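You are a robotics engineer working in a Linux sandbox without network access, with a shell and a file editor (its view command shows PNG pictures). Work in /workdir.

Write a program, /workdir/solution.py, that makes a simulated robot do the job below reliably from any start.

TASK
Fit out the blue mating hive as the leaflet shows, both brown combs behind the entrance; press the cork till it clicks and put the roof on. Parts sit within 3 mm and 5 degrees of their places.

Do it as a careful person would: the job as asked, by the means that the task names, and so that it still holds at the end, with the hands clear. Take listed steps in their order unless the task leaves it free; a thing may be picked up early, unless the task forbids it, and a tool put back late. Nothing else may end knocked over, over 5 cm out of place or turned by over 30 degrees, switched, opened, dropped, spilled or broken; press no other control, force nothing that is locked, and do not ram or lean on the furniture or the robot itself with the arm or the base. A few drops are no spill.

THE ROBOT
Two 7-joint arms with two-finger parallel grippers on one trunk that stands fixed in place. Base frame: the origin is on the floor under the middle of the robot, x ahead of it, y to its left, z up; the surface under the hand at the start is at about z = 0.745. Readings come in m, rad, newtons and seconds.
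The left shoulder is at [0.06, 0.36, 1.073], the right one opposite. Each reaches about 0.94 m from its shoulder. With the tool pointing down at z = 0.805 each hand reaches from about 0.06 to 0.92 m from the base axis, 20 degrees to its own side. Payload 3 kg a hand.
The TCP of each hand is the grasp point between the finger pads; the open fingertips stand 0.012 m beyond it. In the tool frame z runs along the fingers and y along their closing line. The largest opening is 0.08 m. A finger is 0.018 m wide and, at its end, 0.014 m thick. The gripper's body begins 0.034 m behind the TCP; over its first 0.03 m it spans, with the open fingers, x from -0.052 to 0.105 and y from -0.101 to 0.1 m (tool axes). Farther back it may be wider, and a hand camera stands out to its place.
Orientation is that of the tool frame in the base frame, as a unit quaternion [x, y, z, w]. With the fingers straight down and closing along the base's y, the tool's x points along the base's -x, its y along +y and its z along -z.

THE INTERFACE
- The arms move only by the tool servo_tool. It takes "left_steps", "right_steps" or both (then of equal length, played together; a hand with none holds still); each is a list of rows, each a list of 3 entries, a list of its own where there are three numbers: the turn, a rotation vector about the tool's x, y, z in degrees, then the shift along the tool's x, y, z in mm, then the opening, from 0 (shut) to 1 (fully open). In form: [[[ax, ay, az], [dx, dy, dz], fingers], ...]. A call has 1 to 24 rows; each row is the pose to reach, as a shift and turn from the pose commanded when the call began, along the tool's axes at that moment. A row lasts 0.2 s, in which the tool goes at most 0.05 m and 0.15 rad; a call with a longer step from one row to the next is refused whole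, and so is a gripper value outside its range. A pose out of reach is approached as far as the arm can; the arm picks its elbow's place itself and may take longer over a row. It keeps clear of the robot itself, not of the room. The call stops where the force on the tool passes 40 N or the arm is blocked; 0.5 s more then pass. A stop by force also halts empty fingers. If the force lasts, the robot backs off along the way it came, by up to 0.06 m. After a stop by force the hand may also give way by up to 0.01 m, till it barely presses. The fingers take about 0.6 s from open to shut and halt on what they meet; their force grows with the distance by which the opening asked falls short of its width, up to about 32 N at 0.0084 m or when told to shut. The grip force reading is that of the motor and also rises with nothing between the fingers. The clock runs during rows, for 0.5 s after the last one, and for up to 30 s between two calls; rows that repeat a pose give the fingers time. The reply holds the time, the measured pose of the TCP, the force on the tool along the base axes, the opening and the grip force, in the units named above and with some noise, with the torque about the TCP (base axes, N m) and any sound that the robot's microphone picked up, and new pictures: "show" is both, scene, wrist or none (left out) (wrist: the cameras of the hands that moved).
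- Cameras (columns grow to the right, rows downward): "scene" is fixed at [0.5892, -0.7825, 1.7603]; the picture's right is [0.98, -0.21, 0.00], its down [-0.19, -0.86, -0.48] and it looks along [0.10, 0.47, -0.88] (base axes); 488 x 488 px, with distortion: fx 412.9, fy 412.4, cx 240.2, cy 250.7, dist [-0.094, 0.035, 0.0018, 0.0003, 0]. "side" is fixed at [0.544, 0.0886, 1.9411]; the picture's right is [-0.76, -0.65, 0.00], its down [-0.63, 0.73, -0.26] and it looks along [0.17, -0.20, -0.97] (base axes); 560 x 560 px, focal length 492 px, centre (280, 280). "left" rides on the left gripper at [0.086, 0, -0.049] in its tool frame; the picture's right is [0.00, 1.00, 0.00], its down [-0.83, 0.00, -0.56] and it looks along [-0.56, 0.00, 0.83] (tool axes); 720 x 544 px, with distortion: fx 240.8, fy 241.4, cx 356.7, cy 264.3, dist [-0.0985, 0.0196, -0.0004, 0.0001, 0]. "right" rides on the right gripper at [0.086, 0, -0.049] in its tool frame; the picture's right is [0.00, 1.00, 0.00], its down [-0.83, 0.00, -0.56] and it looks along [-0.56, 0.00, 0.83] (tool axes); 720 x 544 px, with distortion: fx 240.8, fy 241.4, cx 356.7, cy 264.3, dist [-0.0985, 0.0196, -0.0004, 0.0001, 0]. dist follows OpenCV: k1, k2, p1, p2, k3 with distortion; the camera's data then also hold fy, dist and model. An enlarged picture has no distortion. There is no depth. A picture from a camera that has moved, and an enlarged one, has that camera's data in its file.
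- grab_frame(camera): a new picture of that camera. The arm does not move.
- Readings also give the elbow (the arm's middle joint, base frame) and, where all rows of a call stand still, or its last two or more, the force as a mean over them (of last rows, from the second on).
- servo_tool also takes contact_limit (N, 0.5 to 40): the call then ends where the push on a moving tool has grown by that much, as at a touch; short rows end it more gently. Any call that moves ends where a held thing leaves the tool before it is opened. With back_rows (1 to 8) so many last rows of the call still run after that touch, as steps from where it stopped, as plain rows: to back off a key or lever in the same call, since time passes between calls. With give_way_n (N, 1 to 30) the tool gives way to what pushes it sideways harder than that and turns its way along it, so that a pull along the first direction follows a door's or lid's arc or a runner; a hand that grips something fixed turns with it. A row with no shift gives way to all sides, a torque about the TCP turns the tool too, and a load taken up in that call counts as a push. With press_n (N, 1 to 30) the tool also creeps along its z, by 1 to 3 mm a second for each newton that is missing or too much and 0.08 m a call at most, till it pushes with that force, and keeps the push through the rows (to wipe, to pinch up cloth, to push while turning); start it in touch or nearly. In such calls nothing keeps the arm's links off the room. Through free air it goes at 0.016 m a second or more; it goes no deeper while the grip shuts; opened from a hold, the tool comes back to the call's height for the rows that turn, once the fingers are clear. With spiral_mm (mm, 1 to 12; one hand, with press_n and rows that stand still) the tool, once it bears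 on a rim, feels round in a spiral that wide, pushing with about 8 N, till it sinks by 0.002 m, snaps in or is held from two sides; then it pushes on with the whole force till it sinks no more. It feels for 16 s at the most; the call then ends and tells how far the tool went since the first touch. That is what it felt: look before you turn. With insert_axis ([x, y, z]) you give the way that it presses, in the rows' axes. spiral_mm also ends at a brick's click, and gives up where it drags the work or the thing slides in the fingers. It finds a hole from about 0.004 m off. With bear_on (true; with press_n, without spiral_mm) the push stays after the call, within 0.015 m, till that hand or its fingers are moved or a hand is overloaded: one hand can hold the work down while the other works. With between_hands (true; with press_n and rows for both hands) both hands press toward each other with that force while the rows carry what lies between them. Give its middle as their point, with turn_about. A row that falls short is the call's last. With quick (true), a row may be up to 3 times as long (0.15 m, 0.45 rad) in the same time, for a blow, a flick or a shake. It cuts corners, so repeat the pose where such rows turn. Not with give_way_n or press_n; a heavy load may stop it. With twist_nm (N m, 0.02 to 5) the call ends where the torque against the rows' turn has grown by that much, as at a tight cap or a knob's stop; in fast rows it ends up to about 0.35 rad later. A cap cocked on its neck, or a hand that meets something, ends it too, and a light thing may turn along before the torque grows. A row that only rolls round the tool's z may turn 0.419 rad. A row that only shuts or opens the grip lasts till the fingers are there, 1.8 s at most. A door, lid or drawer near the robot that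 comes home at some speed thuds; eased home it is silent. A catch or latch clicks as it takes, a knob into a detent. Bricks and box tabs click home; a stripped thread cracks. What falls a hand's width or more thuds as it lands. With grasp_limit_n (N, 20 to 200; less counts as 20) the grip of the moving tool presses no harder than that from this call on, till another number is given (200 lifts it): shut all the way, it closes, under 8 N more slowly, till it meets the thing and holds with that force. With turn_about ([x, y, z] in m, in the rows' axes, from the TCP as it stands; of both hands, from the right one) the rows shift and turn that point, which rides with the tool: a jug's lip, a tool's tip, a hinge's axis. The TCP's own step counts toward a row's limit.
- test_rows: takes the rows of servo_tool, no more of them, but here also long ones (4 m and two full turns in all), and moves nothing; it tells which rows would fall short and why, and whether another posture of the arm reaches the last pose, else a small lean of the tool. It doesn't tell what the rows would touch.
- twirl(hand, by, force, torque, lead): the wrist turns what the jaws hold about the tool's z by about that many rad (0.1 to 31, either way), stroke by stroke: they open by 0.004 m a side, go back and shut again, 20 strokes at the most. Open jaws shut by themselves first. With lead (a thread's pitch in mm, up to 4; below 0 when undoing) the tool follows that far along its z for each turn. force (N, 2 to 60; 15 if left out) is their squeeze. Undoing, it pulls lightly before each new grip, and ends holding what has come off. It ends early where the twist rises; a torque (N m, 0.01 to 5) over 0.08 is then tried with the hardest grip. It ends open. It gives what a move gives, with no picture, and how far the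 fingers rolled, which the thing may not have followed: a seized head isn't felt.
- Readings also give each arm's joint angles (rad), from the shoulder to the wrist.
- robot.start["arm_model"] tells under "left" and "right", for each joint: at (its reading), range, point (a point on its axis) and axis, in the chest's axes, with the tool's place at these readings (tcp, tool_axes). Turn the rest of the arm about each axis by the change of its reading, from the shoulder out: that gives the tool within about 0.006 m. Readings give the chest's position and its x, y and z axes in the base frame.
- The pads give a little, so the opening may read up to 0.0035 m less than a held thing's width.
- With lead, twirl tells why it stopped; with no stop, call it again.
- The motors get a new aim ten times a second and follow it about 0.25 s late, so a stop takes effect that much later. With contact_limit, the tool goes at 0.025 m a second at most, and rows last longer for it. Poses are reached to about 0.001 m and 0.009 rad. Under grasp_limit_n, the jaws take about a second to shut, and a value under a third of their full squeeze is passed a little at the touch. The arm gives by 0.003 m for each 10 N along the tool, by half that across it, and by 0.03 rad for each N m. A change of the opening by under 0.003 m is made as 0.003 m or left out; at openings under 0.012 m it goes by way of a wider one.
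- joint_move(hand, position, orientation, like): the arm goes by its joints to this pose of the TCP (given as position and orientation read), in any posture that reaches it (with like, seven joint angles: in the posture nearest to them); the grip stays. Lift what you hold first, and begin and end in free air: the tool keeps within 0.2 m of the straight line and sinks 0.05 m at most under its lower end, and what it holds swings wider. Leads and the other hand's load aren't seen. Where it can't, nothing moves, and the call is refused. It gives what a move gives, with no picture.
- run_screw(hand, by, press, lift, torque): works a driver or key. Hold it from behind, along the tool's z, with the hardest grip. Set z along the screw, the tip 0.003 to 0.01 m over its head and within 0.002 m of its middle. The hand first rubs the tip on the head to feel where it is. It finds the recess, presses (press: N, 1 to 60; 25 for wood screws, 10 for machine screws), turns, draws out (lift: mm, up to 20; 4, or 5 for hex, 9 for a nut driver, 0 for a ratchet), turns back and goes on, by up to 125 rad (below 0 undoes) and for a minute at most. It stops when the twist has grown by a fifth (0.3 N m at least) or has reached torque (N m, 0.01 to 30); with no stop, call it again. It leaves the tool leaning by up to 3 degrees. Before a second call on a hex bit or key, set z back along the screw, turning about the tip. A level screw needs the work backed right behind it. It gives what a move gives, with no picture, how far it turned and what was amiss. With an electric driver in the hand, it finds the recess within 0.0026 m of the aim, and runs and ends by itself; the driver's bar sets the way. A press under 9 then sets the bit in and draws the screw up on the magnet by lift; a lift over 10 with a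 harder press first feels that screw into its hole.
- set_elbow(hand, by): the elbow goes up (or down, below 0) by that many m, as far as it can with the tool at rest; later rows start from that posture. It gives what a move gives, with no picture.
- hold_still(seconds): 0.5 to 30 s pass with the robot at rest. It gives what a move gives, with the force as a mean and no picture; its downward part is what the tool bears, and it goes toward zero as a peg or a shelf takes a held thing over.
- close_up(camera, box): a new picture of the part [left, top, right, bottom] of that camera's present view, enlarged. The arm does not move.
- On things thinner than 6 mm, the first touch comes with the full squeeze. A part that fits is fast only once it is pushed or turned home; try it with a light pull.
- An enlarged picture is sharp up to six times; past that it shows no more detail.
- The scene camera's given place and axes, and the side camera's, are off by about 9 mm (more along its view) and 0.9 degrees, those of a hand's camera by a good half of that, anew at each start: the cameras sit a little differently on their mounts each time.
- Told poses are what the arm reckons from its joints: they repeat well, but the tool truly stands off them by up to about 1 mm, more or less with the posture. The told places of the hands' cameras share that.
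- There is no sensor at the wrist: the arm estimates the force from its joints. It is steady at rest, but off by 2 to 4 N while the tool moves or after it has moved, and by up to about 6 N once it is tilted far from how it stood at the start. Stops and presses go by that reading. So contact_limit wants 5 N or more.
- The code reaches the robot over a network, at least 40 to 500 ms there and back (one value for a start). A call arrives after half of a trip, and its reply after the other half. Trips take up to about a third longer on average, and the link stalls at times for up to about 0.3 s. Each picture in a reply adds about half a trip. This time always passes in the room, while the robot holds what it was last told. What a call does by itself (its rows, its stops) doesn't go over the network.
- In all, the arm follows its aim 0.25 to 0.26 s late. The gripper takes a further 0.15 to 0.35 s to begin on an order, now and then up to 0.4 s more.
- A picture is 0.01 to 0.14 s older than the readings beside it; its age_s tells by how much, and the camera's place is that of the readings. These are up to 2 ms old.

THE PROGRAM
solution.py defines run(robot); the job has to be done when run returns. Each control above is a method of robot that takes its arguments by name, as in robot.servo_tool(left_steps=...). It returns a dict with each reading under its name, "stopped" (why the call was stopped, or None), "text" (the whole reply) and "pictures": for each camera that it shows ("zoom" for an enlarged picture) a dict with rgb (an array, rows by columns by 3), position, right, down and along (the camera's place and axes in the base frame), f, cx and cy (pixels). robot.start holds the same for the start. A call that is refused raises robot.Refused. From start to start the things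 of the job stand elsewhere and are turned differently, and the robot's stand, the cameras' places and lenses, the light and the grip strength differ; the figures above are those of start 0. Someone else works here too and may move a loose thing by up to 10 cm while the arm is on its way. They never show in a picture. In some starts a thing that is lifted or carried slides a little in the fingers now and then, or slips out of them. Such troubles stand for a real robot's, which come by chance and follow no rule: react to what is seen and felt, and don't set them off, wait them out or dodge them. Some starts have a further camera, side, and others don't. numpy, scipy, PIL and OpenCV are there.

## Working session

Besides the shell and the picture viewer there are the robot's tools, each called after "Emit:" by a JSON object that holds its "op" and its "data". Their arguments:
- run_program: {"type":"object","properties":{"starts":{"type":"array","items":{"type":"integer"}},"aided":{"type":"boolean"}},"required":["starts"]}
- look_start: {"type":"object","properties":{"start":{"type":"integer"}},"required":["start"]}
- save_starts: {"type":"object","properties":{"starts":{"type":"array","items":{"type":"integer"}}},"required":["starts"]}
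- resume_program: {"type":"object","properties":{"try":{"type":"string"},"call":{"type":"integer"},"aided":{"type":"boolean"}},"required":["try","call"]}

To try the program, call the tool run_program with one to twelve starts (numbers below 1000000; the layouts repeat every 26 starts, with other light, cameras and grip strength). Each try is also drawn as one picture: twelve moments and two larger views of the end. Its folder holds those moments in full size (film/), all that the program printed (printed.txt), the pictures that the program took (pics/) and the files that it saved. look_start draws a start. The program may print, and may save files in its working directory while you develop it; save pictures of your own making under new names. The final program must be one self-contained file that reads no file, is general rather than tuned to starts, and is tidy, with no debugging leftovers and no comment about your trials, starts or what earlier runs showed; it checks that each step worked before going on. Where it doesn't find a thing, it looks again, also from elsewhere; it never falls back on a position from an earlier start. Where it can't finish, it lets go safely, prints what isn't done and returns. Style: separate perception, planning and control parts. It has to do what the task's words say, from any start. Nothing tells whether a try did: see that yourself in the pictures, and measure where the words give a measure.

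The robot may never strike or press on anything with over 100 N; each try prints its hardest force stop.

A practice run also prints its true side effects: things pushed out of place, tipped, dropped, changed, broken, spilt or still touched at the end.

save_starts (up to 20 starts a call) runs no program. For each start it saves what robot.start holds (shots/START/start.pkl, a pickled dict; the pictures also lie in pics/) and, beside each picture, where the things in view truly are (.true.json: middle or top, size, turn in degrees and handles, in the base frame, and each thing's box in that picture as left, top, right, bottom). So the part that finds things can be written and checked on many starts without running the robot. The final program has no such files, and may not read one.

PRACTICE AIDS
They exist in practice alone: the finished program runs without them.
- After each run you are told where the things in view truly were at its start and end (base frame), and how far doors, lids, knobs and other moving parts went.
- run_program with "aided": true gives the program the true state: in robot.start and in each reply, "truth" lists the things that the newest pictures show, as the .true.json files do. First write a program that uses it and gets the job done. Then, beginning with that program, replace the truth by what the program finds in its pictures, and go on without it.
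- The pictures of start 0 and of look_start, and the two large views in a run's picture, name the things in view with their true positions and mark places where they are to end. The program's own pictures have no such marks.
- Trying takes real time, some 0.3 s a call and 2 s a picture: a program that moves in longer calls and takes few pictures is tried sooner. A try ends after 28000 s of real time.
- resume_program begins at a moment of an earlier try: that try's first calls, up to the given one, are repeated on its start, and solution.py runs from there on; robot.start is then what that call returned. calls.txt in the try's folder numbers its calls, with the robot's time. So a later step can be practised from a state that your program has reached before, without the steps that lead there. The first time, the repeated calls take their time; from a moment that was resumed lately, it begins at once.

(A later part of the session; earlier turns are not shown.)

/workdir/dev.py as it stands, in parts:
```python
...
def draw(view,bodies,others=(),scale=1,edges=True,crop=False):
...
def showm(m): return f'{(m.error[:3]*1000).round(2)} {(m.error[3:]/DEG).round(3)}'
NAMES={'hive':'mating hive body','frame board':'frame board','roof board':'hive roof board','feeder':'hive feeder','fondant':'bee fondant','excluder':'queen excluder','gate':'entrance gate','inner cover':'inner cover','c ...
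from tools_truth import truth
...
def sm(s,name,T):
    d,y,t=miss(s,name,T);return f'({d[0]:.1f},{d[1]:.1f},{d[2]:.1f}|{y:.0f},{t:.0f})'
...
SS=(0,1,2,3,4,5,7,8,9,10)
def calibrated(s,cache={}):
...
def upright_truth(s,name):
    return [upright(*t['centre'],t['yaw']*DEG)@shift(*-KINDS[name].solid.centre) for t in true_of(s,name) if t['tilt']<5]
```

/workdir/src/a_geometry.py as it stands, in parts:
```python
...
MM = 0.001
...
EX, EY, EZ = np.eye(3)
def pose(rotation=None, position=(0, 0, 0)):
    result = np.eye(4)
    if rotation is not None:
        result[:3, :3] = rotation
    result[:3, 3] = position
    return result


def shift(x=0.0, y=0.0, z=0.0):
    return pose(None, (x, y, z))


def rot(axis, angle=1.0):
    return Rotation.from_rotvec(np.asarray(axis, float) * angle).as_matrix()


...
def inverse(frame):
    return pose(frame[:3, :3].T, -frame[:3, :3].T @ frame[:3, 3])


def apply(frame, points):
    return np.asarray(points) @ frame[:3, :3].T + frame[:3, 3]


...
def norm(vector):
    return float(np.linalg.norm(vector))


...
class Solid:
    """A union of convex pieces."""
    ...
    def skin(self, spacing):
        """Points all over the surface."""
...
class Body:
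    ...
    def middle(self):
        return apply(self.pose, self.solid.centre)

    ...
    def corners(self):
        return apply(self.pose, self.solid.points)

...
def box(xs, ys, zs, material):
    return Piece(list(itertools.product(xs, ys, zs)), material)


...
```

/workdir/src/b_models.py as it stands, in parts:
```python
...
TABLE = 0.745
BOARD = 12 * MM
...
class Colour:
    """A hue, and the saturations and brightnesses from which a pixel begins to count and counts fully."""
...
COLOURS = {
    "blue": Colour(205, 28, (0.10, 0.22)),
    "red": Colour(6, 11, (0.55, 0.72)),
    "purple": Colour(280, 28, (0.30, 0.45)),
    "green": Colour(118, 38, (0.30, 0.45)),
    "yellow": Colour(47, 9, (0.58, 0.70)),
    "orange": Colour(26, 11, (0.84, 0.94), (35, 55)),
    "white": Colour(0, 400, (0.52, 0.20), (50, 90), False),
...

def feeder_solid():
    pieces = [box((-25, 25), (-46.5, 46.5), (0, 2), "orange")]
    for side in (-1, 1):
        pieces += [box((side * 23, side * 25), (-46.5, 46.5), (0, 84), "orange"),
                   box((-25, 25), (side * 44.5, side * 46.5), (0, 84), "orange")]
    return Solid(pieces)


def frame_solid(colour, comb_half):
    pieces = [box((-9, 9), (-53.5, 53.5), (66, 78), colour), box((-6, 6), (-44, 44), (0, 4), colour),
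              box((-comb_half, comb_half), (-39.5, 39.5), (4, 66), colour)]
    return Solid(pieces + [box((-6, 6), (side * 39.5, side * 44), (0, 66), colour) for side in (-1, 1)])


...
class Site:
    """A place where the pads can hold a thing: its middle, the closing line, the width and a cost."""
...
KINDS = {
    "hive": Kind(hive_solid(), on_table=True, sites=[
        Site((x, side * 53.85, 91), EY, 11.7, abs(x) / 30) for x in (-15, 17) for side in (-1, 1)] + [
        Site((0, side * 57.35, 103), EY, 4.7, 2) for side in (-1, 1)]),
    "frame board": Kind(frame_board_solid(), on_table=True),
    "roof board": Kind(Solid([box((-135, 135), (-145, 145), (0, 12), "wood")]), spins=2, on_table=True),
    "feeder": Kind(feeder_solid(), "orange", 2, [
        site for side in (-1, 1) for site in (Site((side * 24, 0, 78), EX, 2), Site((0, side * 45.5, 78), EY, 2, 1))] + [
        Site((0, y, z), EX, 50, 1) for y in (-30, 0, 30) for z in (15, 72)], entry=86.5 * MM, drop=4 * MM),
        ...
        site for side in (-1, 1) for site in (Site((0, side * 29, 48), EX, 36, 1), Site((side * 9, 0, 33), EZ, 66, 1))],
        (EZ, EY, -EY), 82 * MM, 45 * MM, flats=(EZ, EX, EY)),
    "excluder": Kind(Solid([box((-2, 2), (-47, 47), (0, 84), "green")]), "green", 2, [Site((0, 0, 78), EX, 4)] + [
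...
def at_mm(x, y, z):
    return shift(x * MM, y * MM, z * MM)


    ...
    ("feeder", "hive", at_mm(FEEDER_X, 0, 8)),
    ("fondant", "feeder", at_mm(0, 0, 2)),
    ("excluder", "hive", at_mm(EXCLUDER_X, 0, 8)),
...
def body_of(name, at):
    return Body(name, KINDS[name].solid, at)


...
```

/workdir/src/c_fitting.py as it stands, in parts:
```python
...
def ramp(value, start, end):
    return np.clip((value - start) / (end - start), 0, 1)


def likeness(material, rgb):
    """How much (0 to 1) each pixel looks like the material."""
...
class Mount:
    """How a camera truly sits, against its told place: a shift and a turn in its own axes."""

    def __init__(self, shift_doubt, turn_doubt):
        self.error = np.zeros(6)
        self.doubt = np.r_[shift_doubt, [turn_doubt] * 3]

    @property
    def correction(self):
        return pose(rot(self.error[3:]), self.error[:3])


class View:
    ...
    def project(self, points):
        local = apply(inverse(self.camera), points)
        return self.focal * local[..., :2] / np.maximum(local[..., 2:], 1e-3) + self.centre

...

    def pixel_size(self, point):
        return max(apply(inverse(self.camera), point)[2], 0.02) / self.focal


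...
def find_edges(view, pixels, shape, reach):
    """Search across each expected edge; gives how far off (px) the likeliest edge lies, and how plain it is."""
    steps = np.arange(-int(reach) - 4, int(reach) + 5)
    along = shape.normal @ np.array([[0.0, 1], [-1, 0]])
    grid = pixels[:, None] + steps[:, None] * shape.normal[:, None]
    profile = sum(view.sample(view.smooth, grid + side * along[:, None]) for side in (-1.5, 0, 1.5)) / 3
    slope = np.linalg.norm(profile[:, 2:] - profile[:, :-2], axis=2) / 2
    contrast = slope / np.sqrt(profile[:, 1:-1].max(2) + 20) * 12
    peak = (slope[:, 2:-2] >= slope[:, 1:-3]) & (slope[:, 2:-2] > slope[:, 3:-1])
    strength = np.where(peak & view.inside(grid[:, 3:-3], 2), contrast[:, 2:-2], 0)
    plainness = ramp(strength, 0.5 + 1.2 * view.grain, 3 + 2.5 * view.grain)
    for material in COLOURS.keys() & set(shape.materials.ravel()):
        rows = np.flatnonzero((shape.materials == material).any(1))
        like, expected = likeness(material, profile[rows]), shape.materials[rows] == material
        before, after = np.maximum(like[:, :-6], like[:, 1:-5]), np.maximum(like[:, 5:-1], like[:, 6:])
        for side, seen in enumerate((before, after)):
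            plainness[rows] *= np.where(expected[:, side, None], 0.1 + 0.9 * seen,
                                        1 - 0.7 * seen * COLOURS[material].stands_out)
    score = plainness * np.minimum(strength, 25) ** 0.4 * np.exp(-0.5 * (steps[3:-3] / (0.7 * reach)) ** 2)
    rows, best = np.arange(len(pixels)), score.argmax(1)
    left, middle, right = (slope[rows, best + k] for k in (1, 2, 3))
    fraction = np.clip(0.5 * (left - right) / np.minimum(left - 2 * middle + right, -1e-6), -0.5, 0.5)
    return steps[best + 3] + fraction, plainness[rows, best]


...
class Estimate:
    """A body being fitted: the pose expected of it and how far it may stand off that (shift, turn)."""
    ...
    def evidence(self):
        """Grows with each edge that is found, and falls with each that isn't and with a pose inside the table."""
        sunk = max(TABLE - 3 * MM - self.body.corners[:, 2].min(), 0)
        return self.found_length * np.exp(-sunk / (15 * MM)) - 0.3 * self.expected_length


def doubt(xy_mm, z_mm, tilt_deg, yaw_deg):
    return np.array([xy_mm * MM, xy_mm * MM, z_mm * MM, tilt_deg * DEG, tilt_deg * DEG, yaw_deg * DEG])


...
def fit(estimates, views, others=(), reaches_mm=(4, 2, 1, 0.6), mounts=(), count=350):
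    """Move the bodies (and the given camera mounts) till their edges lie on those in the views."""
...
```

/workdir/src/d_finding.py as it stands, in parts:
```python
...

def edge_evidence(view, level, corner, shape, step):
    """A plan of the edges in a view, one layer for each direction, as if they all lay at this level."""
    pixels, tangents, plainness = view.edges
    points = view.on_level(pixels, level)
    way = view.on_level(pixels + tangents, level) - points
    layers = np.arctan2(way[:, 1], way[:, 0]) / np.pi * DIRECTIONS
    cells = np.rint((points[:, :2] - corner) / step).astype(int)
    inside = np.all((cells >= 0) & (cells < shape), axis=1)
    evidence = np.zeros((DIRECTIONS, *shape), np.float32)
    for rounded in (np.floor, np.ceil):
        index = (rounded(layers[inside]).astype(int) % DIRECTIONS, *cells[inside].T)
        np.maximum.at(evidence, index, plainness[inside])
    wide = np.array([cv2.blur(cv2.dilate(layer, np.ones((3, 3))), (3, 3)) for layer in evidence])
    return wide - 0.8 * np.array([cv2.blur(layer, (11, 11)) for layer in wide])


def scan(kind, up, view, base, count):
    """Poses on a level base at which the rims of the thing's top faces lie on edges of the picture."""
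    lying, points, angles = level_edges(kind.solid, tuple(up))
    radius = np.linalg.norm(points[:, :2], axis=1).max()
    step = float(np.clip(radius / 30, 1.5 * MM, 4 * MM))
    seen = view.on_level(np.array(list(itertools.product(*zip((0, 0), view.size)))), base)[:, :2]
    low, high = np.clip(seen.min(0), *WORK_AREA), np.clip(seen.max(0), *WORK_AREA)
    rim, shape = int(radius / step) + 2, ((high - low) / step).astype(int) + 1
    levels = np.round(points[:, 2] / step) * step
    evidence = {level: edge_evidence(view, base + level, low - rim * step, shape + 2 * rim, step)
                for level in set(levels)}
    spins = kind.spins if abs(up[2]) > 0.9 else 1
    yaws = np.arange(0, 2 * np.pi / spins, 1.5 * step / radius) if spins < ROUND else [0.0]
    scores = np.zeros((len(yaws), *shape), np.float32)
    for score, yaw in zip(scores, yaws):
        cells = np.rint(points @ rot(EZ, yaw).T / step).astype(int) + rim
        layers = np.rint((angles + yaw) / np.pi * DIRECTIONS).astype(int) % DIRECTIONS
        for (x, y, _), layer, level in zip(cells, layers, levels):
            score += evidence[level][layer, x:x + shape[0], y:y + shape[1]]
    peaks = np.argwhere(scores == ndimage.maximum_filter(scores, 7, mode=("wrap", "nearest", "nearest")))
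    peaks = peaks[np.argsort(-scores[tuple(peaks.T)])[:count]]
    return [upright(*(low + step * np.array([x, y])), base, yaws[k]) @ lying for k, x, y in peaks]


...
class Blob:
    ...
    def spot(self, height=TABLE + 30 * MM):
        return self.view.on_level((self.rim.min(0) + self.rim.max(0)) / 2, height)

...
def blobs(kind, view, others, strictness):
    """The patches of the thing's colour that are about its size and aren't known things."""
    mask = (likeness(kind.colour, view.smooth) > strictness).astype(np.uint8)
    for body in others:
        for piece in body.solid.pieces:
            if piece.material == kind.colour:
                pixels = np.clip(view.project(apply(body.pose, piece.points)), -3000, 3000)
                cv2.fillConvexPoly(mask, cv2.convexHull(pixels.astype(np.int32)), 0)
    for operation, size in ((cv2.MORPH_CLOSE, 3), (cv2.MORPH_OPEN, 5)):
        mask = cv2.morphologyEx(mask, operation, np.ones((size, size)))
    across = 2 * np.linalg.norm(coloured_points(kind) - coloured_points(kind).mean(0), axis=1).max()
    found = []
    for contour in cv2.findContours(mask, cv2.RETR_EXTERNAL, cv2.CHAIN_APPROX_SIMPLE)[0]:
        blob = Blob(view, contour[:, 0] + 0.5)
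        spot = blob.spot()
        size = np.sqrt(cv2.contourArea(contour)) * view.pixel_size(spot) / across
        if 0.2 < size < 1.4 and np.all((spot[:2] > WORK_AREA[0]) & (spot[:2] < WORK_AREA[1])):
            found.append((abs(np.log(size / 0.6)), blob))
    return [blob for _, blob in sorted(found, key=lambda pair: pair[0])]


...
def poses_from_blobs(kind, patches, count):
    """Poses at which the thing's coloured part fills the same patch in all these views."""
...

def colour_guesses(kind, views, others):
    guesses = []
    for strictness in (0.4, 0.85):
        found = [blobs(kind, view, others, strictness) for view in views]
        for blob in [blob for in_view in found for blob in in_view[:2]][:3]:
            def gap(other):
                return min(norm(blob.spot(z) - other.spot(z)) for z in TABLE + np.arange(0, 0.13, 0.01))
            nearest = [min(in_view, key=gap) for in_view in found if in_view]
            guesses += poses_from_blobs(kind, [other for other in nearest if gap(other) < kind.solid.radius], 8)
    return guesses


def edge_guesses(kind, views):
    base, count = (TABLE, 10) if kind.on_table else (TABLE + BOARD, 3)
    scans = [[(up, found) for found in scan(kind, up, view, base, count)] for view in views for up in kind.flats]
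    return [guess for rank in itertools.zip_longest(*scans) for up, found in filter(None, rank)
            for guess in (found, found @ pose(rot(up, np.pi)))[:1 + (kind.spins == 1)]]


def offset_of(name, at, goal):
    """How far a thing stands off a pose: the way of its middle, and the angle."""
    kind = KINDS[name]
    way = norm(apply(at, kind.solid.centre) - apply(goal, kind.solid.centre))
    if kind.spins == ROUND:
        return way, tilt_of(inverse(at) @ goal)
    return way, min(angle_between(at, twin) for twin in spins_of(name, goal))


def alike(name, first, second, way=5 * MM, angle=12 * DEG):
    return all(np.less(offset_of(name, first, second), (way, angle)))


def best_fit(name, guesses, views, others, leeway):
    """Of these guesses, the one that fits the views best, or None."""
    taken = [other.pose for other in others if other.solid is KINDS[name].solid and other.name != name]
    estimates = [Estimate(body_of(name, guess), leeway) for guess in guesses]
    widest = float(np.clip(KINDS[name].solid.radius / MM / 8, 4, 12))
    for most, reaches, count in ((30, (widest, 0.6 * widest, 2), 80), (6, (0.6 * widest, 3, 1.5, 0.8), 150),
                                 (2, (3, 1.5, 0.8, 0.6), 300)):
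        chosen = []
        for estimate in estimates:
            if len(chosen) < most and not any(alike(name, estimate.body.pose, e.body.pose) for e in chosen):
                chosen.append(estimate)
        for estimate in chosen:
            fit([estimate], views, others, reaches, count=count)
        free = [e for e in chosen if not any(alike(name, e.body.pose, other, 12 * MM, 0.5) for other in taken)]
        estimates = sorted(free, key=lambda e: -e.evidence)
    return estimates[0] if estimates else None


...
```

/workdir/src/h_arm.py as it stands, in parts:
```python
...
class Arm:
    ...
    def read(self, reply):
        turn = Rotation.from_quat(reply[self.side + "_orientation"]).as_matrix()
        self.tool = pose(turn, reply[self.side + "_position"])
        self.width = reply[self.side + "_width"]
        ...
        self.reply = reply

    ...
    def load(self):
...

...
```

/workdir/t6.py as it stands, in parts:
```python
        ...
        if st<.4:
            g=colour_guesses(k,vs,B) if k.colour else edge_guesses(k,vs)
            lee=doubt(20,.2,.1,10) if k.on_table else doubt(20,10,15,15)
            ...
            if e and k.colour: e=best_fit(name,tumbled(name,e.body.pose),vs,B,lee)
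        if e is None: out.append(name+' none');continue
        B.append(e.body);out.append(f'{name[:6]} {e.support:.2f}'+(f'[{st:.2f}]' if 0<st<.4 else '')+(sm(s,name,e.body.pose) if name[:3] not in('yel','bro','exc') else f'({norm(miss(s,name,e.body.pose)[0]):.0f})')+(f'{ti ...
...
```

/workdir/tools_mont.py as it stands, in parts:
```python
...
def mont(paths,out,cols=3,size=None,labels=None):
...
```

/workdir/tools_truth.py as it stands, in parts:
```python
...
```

```bash
cd /workdir && cat >> dev.py <<'E'
def known(s):
    return {n:body_of(n,T) for n,T in pickle.load(open(f'v/w{s}.pkl','rb')).items()}
E
cat > t7.py <<'E'
from dev import *
ims=[];lab=[]
for s in (3,5,8):
    V,ms,hive=calibrated(s);K=known(s);n='feeder';vs=V[:2]
    e=best_fit(n,upright_truth(s,n),vs,K.values(),doubt(20,10,15,15));f=best_fit(n,[K[n].pose],vs,K.values(),doubt(20,10,15,15))
    print(s,e.support,e.evidence,sm(s,n,e.body.pose),f.support,f.evidence)
    ims+=[draw(v,[e.body],K.values(),3,crop=True) for v in vs]
for s in (5,7,8,9):
    V,ms,hive=calibrated(s);K=known(s);n='roof board';vs=V[5:7]
    e=best_fit(n,upright_truth(s,n),vs,K.values(),doubt(20,.2,.1,15));f=best_fit(n,[K[n].pose],vs,K.values(),doubt(20,.2,.1,15))
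    g=edge_guesses(KINDS[n],vs)
    print(s,e.support,e.evidence,f.support,f.evidence,[k for k,T in enumerate(g) if alike(n,T,e.body.pose,.02,.1)])
mont(ims,'v/m.png',3,None,[str(k) for k in range(9)])
E
python3 t7.py
```

```text
3 0.47134386105394904 227.44690650958603 (-0.6,0.7,-2.3|0,1) 0.5601433262025176 325.4344891578086
5 0.3556252639313635 74.14867411450325 (1.0,-1.8,-9.0|1,2) 0.5030517319148808 -55.4493421802469
8 0.28286300916118456 -26.508085297135835 (0.8,0.0,-3.5|-1,2) 0.3660658211961772 119.58738325992817
5 0.7323890802916663 561.1798005082996 0.5980561260940297 582.9565986512415 [0, 1]
7 0.6699944647886545 490.2265985743444 0.6112312248933526 540.7038604040995 [0, 1]
8 0.6665518760027387 382.001664269248 0.55869174188095 478.3833866641211 [5, 6]
9 0.6983637610204965 391.2540064568956 0.4828967112905924 341.2513741928759 []
```

View /workdir/v/m.png

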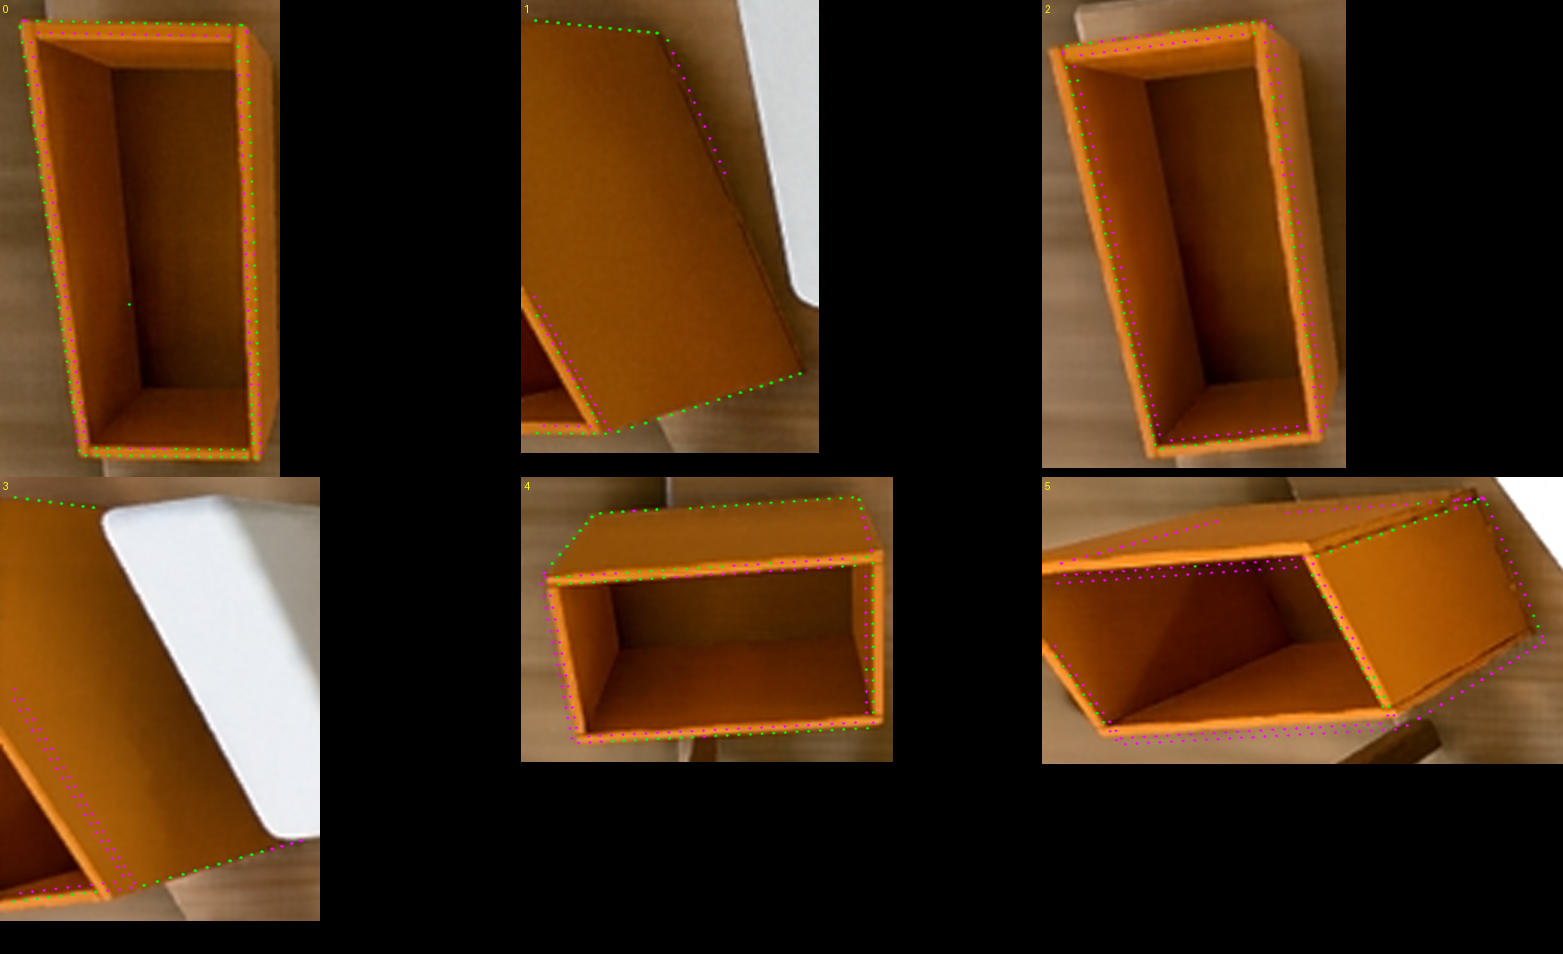

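```bash
cd /workdir && python3 - <<'E'
p='src/b_models.py';s=open(p).read()
a=s.index('def feeder_solid');b=s.index('def frame_solid')
s=s[:a]+'''def feeder_solid(w=3,f=3):
    pieces = [box((w-25, 25-w), (w-46.5, 46.5-w), (0, f), "orange")]
    for side in (-1, 1):
        pieces += [box((side * (25-w), side * 25), (-46.5, 46.5), (0, 84), "orange"),
                   box((w-25, 25-w), (side * (46.5-w), side * 46.5), (0, 84), "orange")]
    return Solid(pieces)


'''+s[b:]
s=s.replace('Colour(26, 11, (0.84, 0.94), (35, 55))','Colour(27, 11, (0.62, 0.96), (30, 55))')
open(p,'w').write(s)
p='src/c_fitting.py';s=open(p).read()
s=s.replace('''0.1 + 0.9 * seen,
                                        1 - 0.7 * seen * COLOURS[material].stands_out)''','''0.1 + 0.9 * ramp(seen, 0, 0.5),
                                        1 - 0.7 * ramp(seen, 0.5, 1) * COLOURS[material].stands_out)''')
open(p,'w').write(s)
E
cat > t7.py <<'E'
from dev import *
n='feeder';D={}
for s in SS[1:]:
    V,ms,hive=calibrated(s);D[s]=(V,known(s))
for w,f in((2,3),(2.5,3),(3,3),(3.5,3),(4,3),(3,2),(3,4),(3,6)):
    KINDS[n].solid=feeder_solid(w,f);out=[]
    for s in SS[1:]:
        V,K=D[s];e=best_fit(n,upright_truth(s,n),V[:2],K.values(),doubt(3,1,1,3));out.append(e.support)
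    print(w,f,np.round(out,2),np.mean(out).round(3))
E
python3 t7.py
```

```text
2 3 [0.75 0.52 0.73 0.39 0.79 0.68 0.58 0.69 0.64] 0.641
2.5 3 [0.91 0.59 0.82 0.46 0.87 0.74 0.63 0.88 0.74] 0.738
3 3 [0.91 0.74 0.83 0.53 0.88 0.72 0.63 0.87 0.76] 0.763
3.5 3 [0.85 0.74 0.81 0.63 0.86 0.7  0.62 0.86 0.76] 0.757
4 3 [0.51 0.69 0.69 0.57 0.72 0.64 0.55 0.77 0.69] 0.648
3 2 [0.91 0.74 0.84 0.54 0.88 0.71 0.63 0.89 0.76] 0.764
3 4 [0.91 0.74 0.83 0.53 0.88 0.71 0.63 0.88 0.77] 0.762
3 6 [0.89 0.74 0.82 0.52 0.88 0.72 0.62 0.88 0.77] 0.761
```

```bash
cd /workdir && python3 - <<'E'
p='src/b_models.py';s=open(p).read()
a=s.index('def feeder_solid');b=s.index('def frame_solid')
s=s[:a]+'''def feeder_solid():
    pieces = [box((-22, 22), (-43.5, 43.5), (0, 3), "orange")]
    for side in (-1, 1):
        pieces += [box((side * 22, side * 25), (-46.5, 46.5), (0, 84), "orange"),
                   box((-22, 22), (side * 43.5, side * 46.5), (0, 84), "orange")]
    return Solid(pieces)


'''+s[b:]
s=s.replace('Site((side * 24, 0, 78), EX, 2), Site((0, side * 45.5, 78), EY, 2, 1)','Site((side * 23.5, 0, 78), EX, 3), Site((0, side * 45, 78), EY, 3, 1)').replace('("fondant", "feeder", at_mm(0, 0, 2))','("fondant", "feeder", at_mm(0, 0, 3))').replace('82 * MM, 45 * MM','81 * MM, 45 * MM')
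open(p,'w').write(s)
p='src/c_fitting.py';s=open(p).read()
s=s.replace('''        return self.found_length * np.exp(-sunk / (15 * MM)) - 0.3 * self.expected_length''','''        return self.found_length * self.support ** 3 * np.exp(-sunk / (5 * MM))''')
s=s.replace('''    def pixel_size(self, point):''','''    def covered(self, bodies, counts):
        """The pixels on and just around those pieces of the bodies that count."""
        mask = np.zeros(self.size[::-1], np.uint8)
        for body in bodies:
            for piece in body.solid.pieces:
                points = apply(body.pose, piece.points)
                if counts(piece, points):
                    pixels = np.clip(self.project(points), -3000, 3000).astype(np.int32)
                    cv2.fillConvexPoly(mask, cv2.convexHull(pixels), 1)
        return cv2.dilate(mask, np.ones((7, 7))) > 0

    def pixel_size(self, point):''')
open(p,'w').write(s)
p='src/d_finding.py';s=open(p).read()
s=s.replace('def edge_evidence(view, level, corner, shape, step):','def edge_evidence(view, hidden, level, corner, shape, step):')
s=s.replace('''    inside = np.all((cells >= 0) & (cells < shape), axis=1)
''','''    inside = np.all((cells >= 0) & (cells < shape), axis=1) & ~hidden[tuple(pixels.astype(int).T[::-1])]
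''')
s=s.replace('def scan(kind, up, view, base, count):','def scan(kind, up, view, others, base, count):')
s=s.replace('''    evidence = {level: edge_evidence(view, base + level,''','''    hidden = view.covered(others, lambda _, corners: corners[:, 2].max() > base + levels.max())
    evidence = {level: edge_evidence(view, hidden, base + level,''')
a=s.index('    mask = (likeness(kind.colour');b=s.index('    for operation, size')
s=s[:a]+'''    explained = view.covered(others, lambda piece, _: piece.material == kind.colour)
    mask = ((likeness(kind.colour, view.smooth) > strictness) & ~explained).astype(np.uint8)
'''+s[b:]
s=s.replace('def edge_guesses(kind, views):','def edge_guesses(kind, views, others):').replace('''    scans = [[(up, found) for found in scan(kind, up, view, base, count)] for view in views for up in kind.flats]''','''    scans = [[(up, found) for found in scan(kind, up, view, others, base, count)]
             for view in views for up in kind.flats]''')
open(p,'w').write(s)
E
sed -i 's/edge_guesses(k,vs)/edge_guesses(k,vs,B)/' t6.py; python3 t6.py | sed 's/cork.*roof b/roof b/; s/frame [^;]*;//'
```

```text
0;  feeder 0.53(-31.1,40.2,117.9|-30,86); fondan 0.58(-0.8,-0.3,0.1|0,1); gate 0.63[0.02](-1.3,-1.6,0.1|0,-1); cell h 0.59[0.00](-0.6,-0.4,2.5|1,6); roof b 0.88(0.4,-1.7,-0.1|0,0)
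1;  feeder 0.91(-1.5,-0.8,-0.6|-0,1); fondan 0.51(-1.5,-4.8,-1.4|-0,171); gate 0.73(-0.4,-0.1,1.1|-0,-0); cell h 0.84[0.00](-1.8,-0.6,1.8|5,-1); roof b 0.87(0.3,-3.1,-0.2|-0,0)
2;  feeder 0.63(2.4,0.0,-9.8|-0,175); fondan 0.55(0.6,-0.1,-0.5|0,3); gate 0.84[0.04](0.3,0.6,-0.5|2,-1); cell h 0.61[0.00](0.5,0.7,1.8|6,-2); roof b 0.74(-1.5,-0.7,-0.1|0,0)
3;  feeder 0.84(-0.4,1.5,-0.2|-0,1); fondan 0.42(-0.3,1.3,-0.4|-0,179); gate 0.62[0.02](-0.4,1.2,0.7|-0,-1); cell h 0.63[0.00](-0.9,1.9,2.7|7,2); roof b 0.86(-1.8,-0.5,-0.1|0,0)
4;  feeder 0.65(1.4,-1.2,-8.2|-1,174); fondan 0.48(0.8,-0.4,0.5|-0,2); gate 0.68[0.09](1.5,0.4,-0.2|-0,-0); cell h 0.64(1.1,0.0,1.6|-1,0); roof b 0.88(0.5,2.0,-0.2|0,0)
5;  feeder 0.81(1.0,-1.4,-0.4|0,0); fondan 0.48(0.9,-5.1,-2.3|0,172); gate 0.64[0.01](0.3,-1.4,-1.0|0,-0); cell h 0.62(0.2,-0.9,0.8|0,0); roof b 0.73(-0.1,-0.7,-0.2|-0,0)
7;  feeder 0.66(0.5,2.6,-8.3|-1,91); fondan 0.40(-2.4,-0.7,0.7|0,179); gate 0.57(0.2,0.7,1.0|0,-0); cell h 0.32[0.00](-5.7,-17.1,-0.7|-4,-8); roof b 0.67(-1.2,-0.9,-0.0|0,0)
8;  feeder 0.60(-2.0,0.9,0.3|-1,2); fondan 0.51(-1.9,1.0,-0.3|-0,1); gate 0.55[0.02](0.3,1.9,1.0|-0,-0); cell h 0.85[0.00](-1.0,-0.9,4.9|-4,1); roof b 0.67(0.9,-1.3,-0.1|-0,0)
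9;  feeder 0.88(-0.3,-1.1,0.2|-0,1); fondan 0.48(-0.8,0.5,-0.5|0,1); gate 0.57[0.02](-1.1,0.2,0.4|0,-0); cell h 0.62(-0.6,-0.5,1.3|-0,0); roof b 0.70(-0.5,-1.3,-0.1|-0,0)
10;  feeder 0.76(0.4,-2.3,1.6|0,0); fondan 0.57(0.9,-3.1,0.2|1,178); gate 0.62(0.1,-2.3,0.1|-0,0); cell h 0.45(0.5,-2.8,0.8|-0,0); roof b 0.72(3.1,-0.3,-0.1|0,0)
```

```bash
cd /workdir && python3 - <<'E'
p='src/c_fitting.py';s=open(p).read()
a=s.index('\n    @property\n    def evidence');b=s.index('\n\ndef doubt')
s=s[:a]+s[b:]
open(p,'w').write(s)
p='src/b_models.py';s=open(p).read()
s=s.replace(', flats=(EZ, EX, EY))',')')
open(p,'w').write(s)
p='src/d_finding.py';s=open(p).read()
s=s.replace('radius / 30','radius / 22')
a=s.index('def best_fit')
s=s[:a]+'''def clearance(body, others):
    """The least gap between a body and the table or these others; below zero where it sinks into them."""
    points = apply(body.pose, body.solid.skin(body.solid.radius / 8))
    gaps = [other.solid.gaps(apply(inverse(other.pose), points), 30 * MM).min() for other in others
            if other.name != body.name]
    return min([points[:, 2].min() - TABLE, *gaps])


def best_fit(name, guesses, views, others, leeway, resting=False):
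    """Of these guesses, the one that fits the views best (and, if so asked, rests on something), or None."""
    def merit(estimate):
        unrest = max(abs(clearance(estimate.body, others)) - 2.5 * MM, 0) if resting else 0
        return estimate.found_length * estimate.support ** 3 * np.exp(-unrest / (4 * MM))

    taken = [other.pose for other in others if other.solid is KINDS[name].solid and other.name != name]
    estimates = [Estimate(body_of(name, guess), leeway) for guess in guesses]
    widest = float(np.clip(KINDS[name].solid.radius / MM / 8, 4, 12))
    for most, reaches, count in ((30, (widest, 0.6 * widest, 2), 80), (6, (0.6 * widest, 3, 1.5, 0.8), 150),
                                 (2, (3, 1.5, 0.8, 0.6), 300)):
        chosen = []
        for estimate in estimates:
            if len(chosen) < most and not any(alike(name, estimate.body.pose, e.body.pose) for e in chosen):
                chosen.append(estimate)
        for estimate in chosen:
            fit([estimate], views, others, reaches, count=count)
        free = [e for e in chosen if not any(alike(name, e.body.pose, other, 12 * MM, 0.5) for other in taken)]
        estimates = sorted(free, key=merit, reverse=True)
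    return estimates[0] if estimates else None


def tumbled(name, at):
    """The poses that a boxy thing could be mistaken for: quarter turns about its middle."""
    solid = KINDS[name].solid
    size = solid.high - solid.low
    return [at @ pose(turn, solid.centre) @ shift(*-solid.centre) for turn in Rotation.create_group("O").as_matrix()
            if np.abs(np.abs(turn) @ size - size).max() < 13 * MM]


def recognise(name, views, others, hints=()):
    """The best fit of a thing anywhere in these views, or None."""
    kind = KINDS[name]
    leeway = doubt(20, 0.2, 0.1, 10) if kind.on_table else doubt(20, 10, 15, 15)
    guesses = [*hints, *edge_guesses(kind, views, others), *(colour_guesses(kind, views, others) if kind.colour else ())]
    best = best_fit(name, guesses, views, others, leeway, resting=True)
    if best and kind.colour:
        best = best_fit(name, [best.body.pose, *tumbled(name, best.body.pose)], views, others, leeway, resting=True)
    return best
'''
open(p,'w').write(s)
E
python3 - <<'E'
s=open('/workdir/t6.py').read()
a=s.index("            g=colour_guesses");b=s.index("        if e is None")
s=s[:a]+"            e=recognise(name,vs,B)\n"+s[b:]
open('/workdir/t6.py','w').write(s)
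E
python3 t6.py | sed 's/cork.*roof b/roof b/; s/frame [^;]*;//'
```

```text
0;  feeder 0.20(120.6,285.1,48.1|-33,82)2s; fondan 0.58(-0.8,-0.3,0.1|0,1)3s; gate 0.63[0.02](-1.3,-1.6,0.1|0,-1); cell h 0.59[0.00](-0.6,-0.4,2.5|1,6); roof b 0.88(0.4,-1.7,-0.1|0,0)
1;  feeder 0.91(-1.5,-0.8,-0.6|-0,1)2s; fondan 0.51(-1.5,-4.8,-1.4|-0,171)3s; gate 0.73(-0.4,-0.1,1.1|-0,-0); cell h 0.84[0.00](-1.8,-0.6,1.8|5,-1); roof b 0.87(0.3,-3.1,-0.2|-0,0)
2;  feeder 0.72(1.3,0.5,-1.2|0,1)2s; fondan 0.55(0.6,-0.1,-0.6|0,3)3s; gate 0.84[0.04](0.3,0.6,-0.5|2,-1); cell h 0.61[0.00](0.5,0.7,1.8|6,-2); roof b 0.74(-1.5,-0.7,-0.1|0,0)
3;  feeder 0.84(-0.4,1.5,-0.2|-0,1)2s; fondan 0.43(-0.3,1.3,-0.4|-0,1)3s; gate 0.62[0.02](-0.4,1.2,0.7|-0,-1); cell h 0.63[0.00](-0.9,1.9,2.7|7,2); roof b 0.86(-1.8,-0.5,-0.1|0,0)
4;  feeder 0.53(0.9,-0.6,-1.5|0,1)2s; fondan 0.48(0.8,-0.4,0.5|-0,2)2s; gate 0.68[0.09](1.5,0.4,-0.2|-0,-0); cell h 0.64(1.1,0.0,1.6|-1,0); roof b 0.88(0.5,2.0,-0.2|0,0)
5;  feeder 0.81(1.0,-1.4,-0.4|0,0)2s; fondan 0.49(0.7,-1.1,-0.6|1,179)2s; gate 0.64[0.01](0.3,-1.4,-1.0|0,-0); cell h 0.62(0.2,-0.9,0.8|0,0); roof b 0.73(-0.1,-0.7,-0.2|-0,0)
7;  feeder 0.75(-2.0,0.0,-0.3|-1,1)2s; fondan 0.36(-1.1,-1.1,0.7|-1,2)3s; gate 0.57(0.2,0.7,1.0|0,-0); cell h 0.37[0.00](-6.5,-14.5,1.0|-4,-11); roof b 0.67(-1.2,-0.9,-0.0|0,0)
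8;  feeder 0.63(-0.3,1.2,-0.1|-1,0)2s; fondan 0.51(-1.9,1.0,-0.3|-0,1)3s; gate 0.55[0.02](0.3,1.9,1.0|-0,-0); cell h 0.85[0.00](-1.0,-0.9,4.9|-4,1); roof b 0.67(0.9,-1.3,-0.1|-0,0)
9;  feeder 0.88(-0.3,-1.1,0.2|-0,1)2s; fondan 0.48(-0.8,0.5,-0.5|0,1)3s; gate 0.57[0.02](-1.1,0.2,0.4|0,-0); cell h 0.62(-0.6,-0.5,1.3|-0,0); roof b 0.70(-0.5,-1.3,-0.1|-0,0)
10;  feeder 0.76(0.4,-2.3,1.6|0,0)2s; fondan 0.57(0.9,-3.1,0.2|1,2)3s; gate 0.62(0.1,-2.3,0.1|-0,0); cell h 0.45(0.5,-2.8,0.8|-0,0); roof b 0.51(-103.0,-267.2,0.0|3,0)
```

```bash
cd /workdir && python3 - <<'E'
p='src/d_finding.py';s=open(p).read()
a=s.index('def colour_guesses');b=s.index('def offset_of')
s=s[:a]+'''def colour_guesses(kind, views, others):
    """A list of guesses for each patch of the thing's colour."""
    for strictness in (0.85, 0.5) if kind.colour else ():
        found = [blobs(kind, view, others, strictness) for view in views]
        for blob in interleaved(found)[:3]:
            def gap(other):
                return min(norm(blob.spot(z) - other.spot(z)) for z in TABLE + np.arange(0, 0.13, 0.01))
            nearest = [min(in_view, key=gap) for in_view in found if in_view]
            yield poses_from_blobs(kind, [other for other in nearest if gap(other) < kind.solid.radius], 10)


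def edge_guesses(kind, views, others):
    """A list of guesses for each view and each way in which the thing may lie flat."""
    base, count = (TABLE, 10) if kind.on_table else (TABLE + BOARD, 3)
    for view, up in itertools.product(views, kind.flats):
        turns = (0, np.pi) if kind.spins == 1 else (0,)
        yield [found @ pose(rot(up, turn)) for found in scan(kind, up, view, others, base, count) for turn in turns]


def interleaved(lists):
    return [item for rank in itertools.zip_longest(*lists) for item in rank if item is not None]


'''+s[b:]
a=s.index('    guesses = [*hints')
s=s[:a]+'''    guesses = interleaved([hints, *edge_guesses(kind, views, others), *colour_guesses(kind, views, others)])
    best = best_fit(name, guesses, views, others, leeway, resting=not kind.on_table)
    if best and kind.colour:
        best = best_fit(name, [best.body.pose, *tumbled(name, best.body.pose)], views, others, leeway, resting=True)
    return best
'''
open(p,'w').write(s)
E
python3 t6.py | sed 's/cork.*roof b/roof b/; s/frame [^;]*;//'
```

```text
0;  feeder 0.39(-0.2,17.1,11.1|-30,83)2s; fondan 0.57(-0.8,-0.3,0.1|0,1)2s; gate 0.63[0.02](-1.3,-1.6,0.1|0,-1); cell h 0.58[0.00](-1.4,-0.3,2.8|6,2); roof b 0.88(0.4,-1.7,-0.1|0,0)
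1;  feeder 0.91(-1.5,-0.8,-0.6|-0,1)2s; fondan 0.51(-1.5,-4.8,-1.4|-0,171)3s; gate 0.73(-0.4,-0.1,1.1|-0,-0); cell h 0.84[0.00](-1.8,-0.6,1.8|5,-1); roof b 0.87(0.3,-3.1,-0.2|-0,0)
2;  feeder 0.72(1.3,0.5,-1.2|0,1)2s; fondan 0.55(0.6,-0.1,-0.6|0,3)2s; gate 0.84[0.04](0.3,0.6,-0.5|2,-1); cell h 0.61[0.00](0.5,0.7,1.8|6,-2); roof b 0.74(-1.5,-0.7,-0.1|0,0)
3;  feeder 0.84(-0.4,1.5,-0.2|-0,1)2s; fondan 0.42(-0.3,1.3,-0.4|-0,1)3s; gate 0.62[0.02](-0.4,1.2,0.7|-0,-1); cell h 0.64[0.00](-0.9,1.9,2.7|7,2); roof b 0.86(-1.8,-0.5,-0.1|0,0)
4;  feeder 0.53(0.9,-0.6,-1.5|0,1)2s; fondan 0.48(0.8,-0.4,0.5|-0,178)2s; gate 0.68[0.09](1.5,0.4,-0.2|-0,-0); cell h 0.64(1.1,0.0,1.6|-1,0); roof b 0.88(0.5,2.0,-0.2|0,0)
5;  feeder 0.80(1.0,-1.4,-0.4|0,0)2s; fondan 0.49(0.7,-1.1,-0.6|1,179)3s; gate 0.64[0.01](0.3,-1.4,-1.0|0,-0); cell h 0.62(0.2,-0.9,0.8|0,0); roof b 0.73(-0.1,-0.7,-0.2|-0,0)
7;  feeder 0.75(-2.0,0.0,-0.3|-1,1)2s; fondan 0.36(-1.1,-1.1,0.7|-1,2)3s; gate 0.57(0.2,0.7,1.0|0,-0); cell h 0.43[0.00](7.5,-4.6,-1.9|-3,40); roof b 0.67(-1.2,-0.9,-0.0|0,0)
8;  feeder 0.63(-0.3,1.2,-0.1|-1,0)2s; fondan 0.51(-1.9,1.0,-0.3|-0,1)3s; gate 0.55[0.02](0.3,1.9,1.0|-0,-0); cell h 0.85[0.00](-1.0,-0.9,4.9|-5,1); roof b 0.67(0.9,-1.3,-0.1|-0,0)
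9;  feeder 0.88(-0.3,-1.1,0.2|-0,1)2s; fondan 0.48(-0.8,0.5,-0.5|0,179)2s; gate 0.57[0.02](-1.1,0.2,0.3|0,-0); cell h 0.62(-0.6,-0.5,1.3|-0,0); roof b 0.70(-0.5,-1.3,-0.1|-0,0)
10;  feeder 0.76(0.4,-2.3,1.6|0,0)2s; fondan 0.57(0.9,-3.1,0.2|1,178)2s; gate 0.62(0.1,-2.3,0.1|-0,0); cell h 0.45(0.5,-2.8,0.8|-0,0); roof b 0.72(3.1,-0.3,-0.1|0,0)
```

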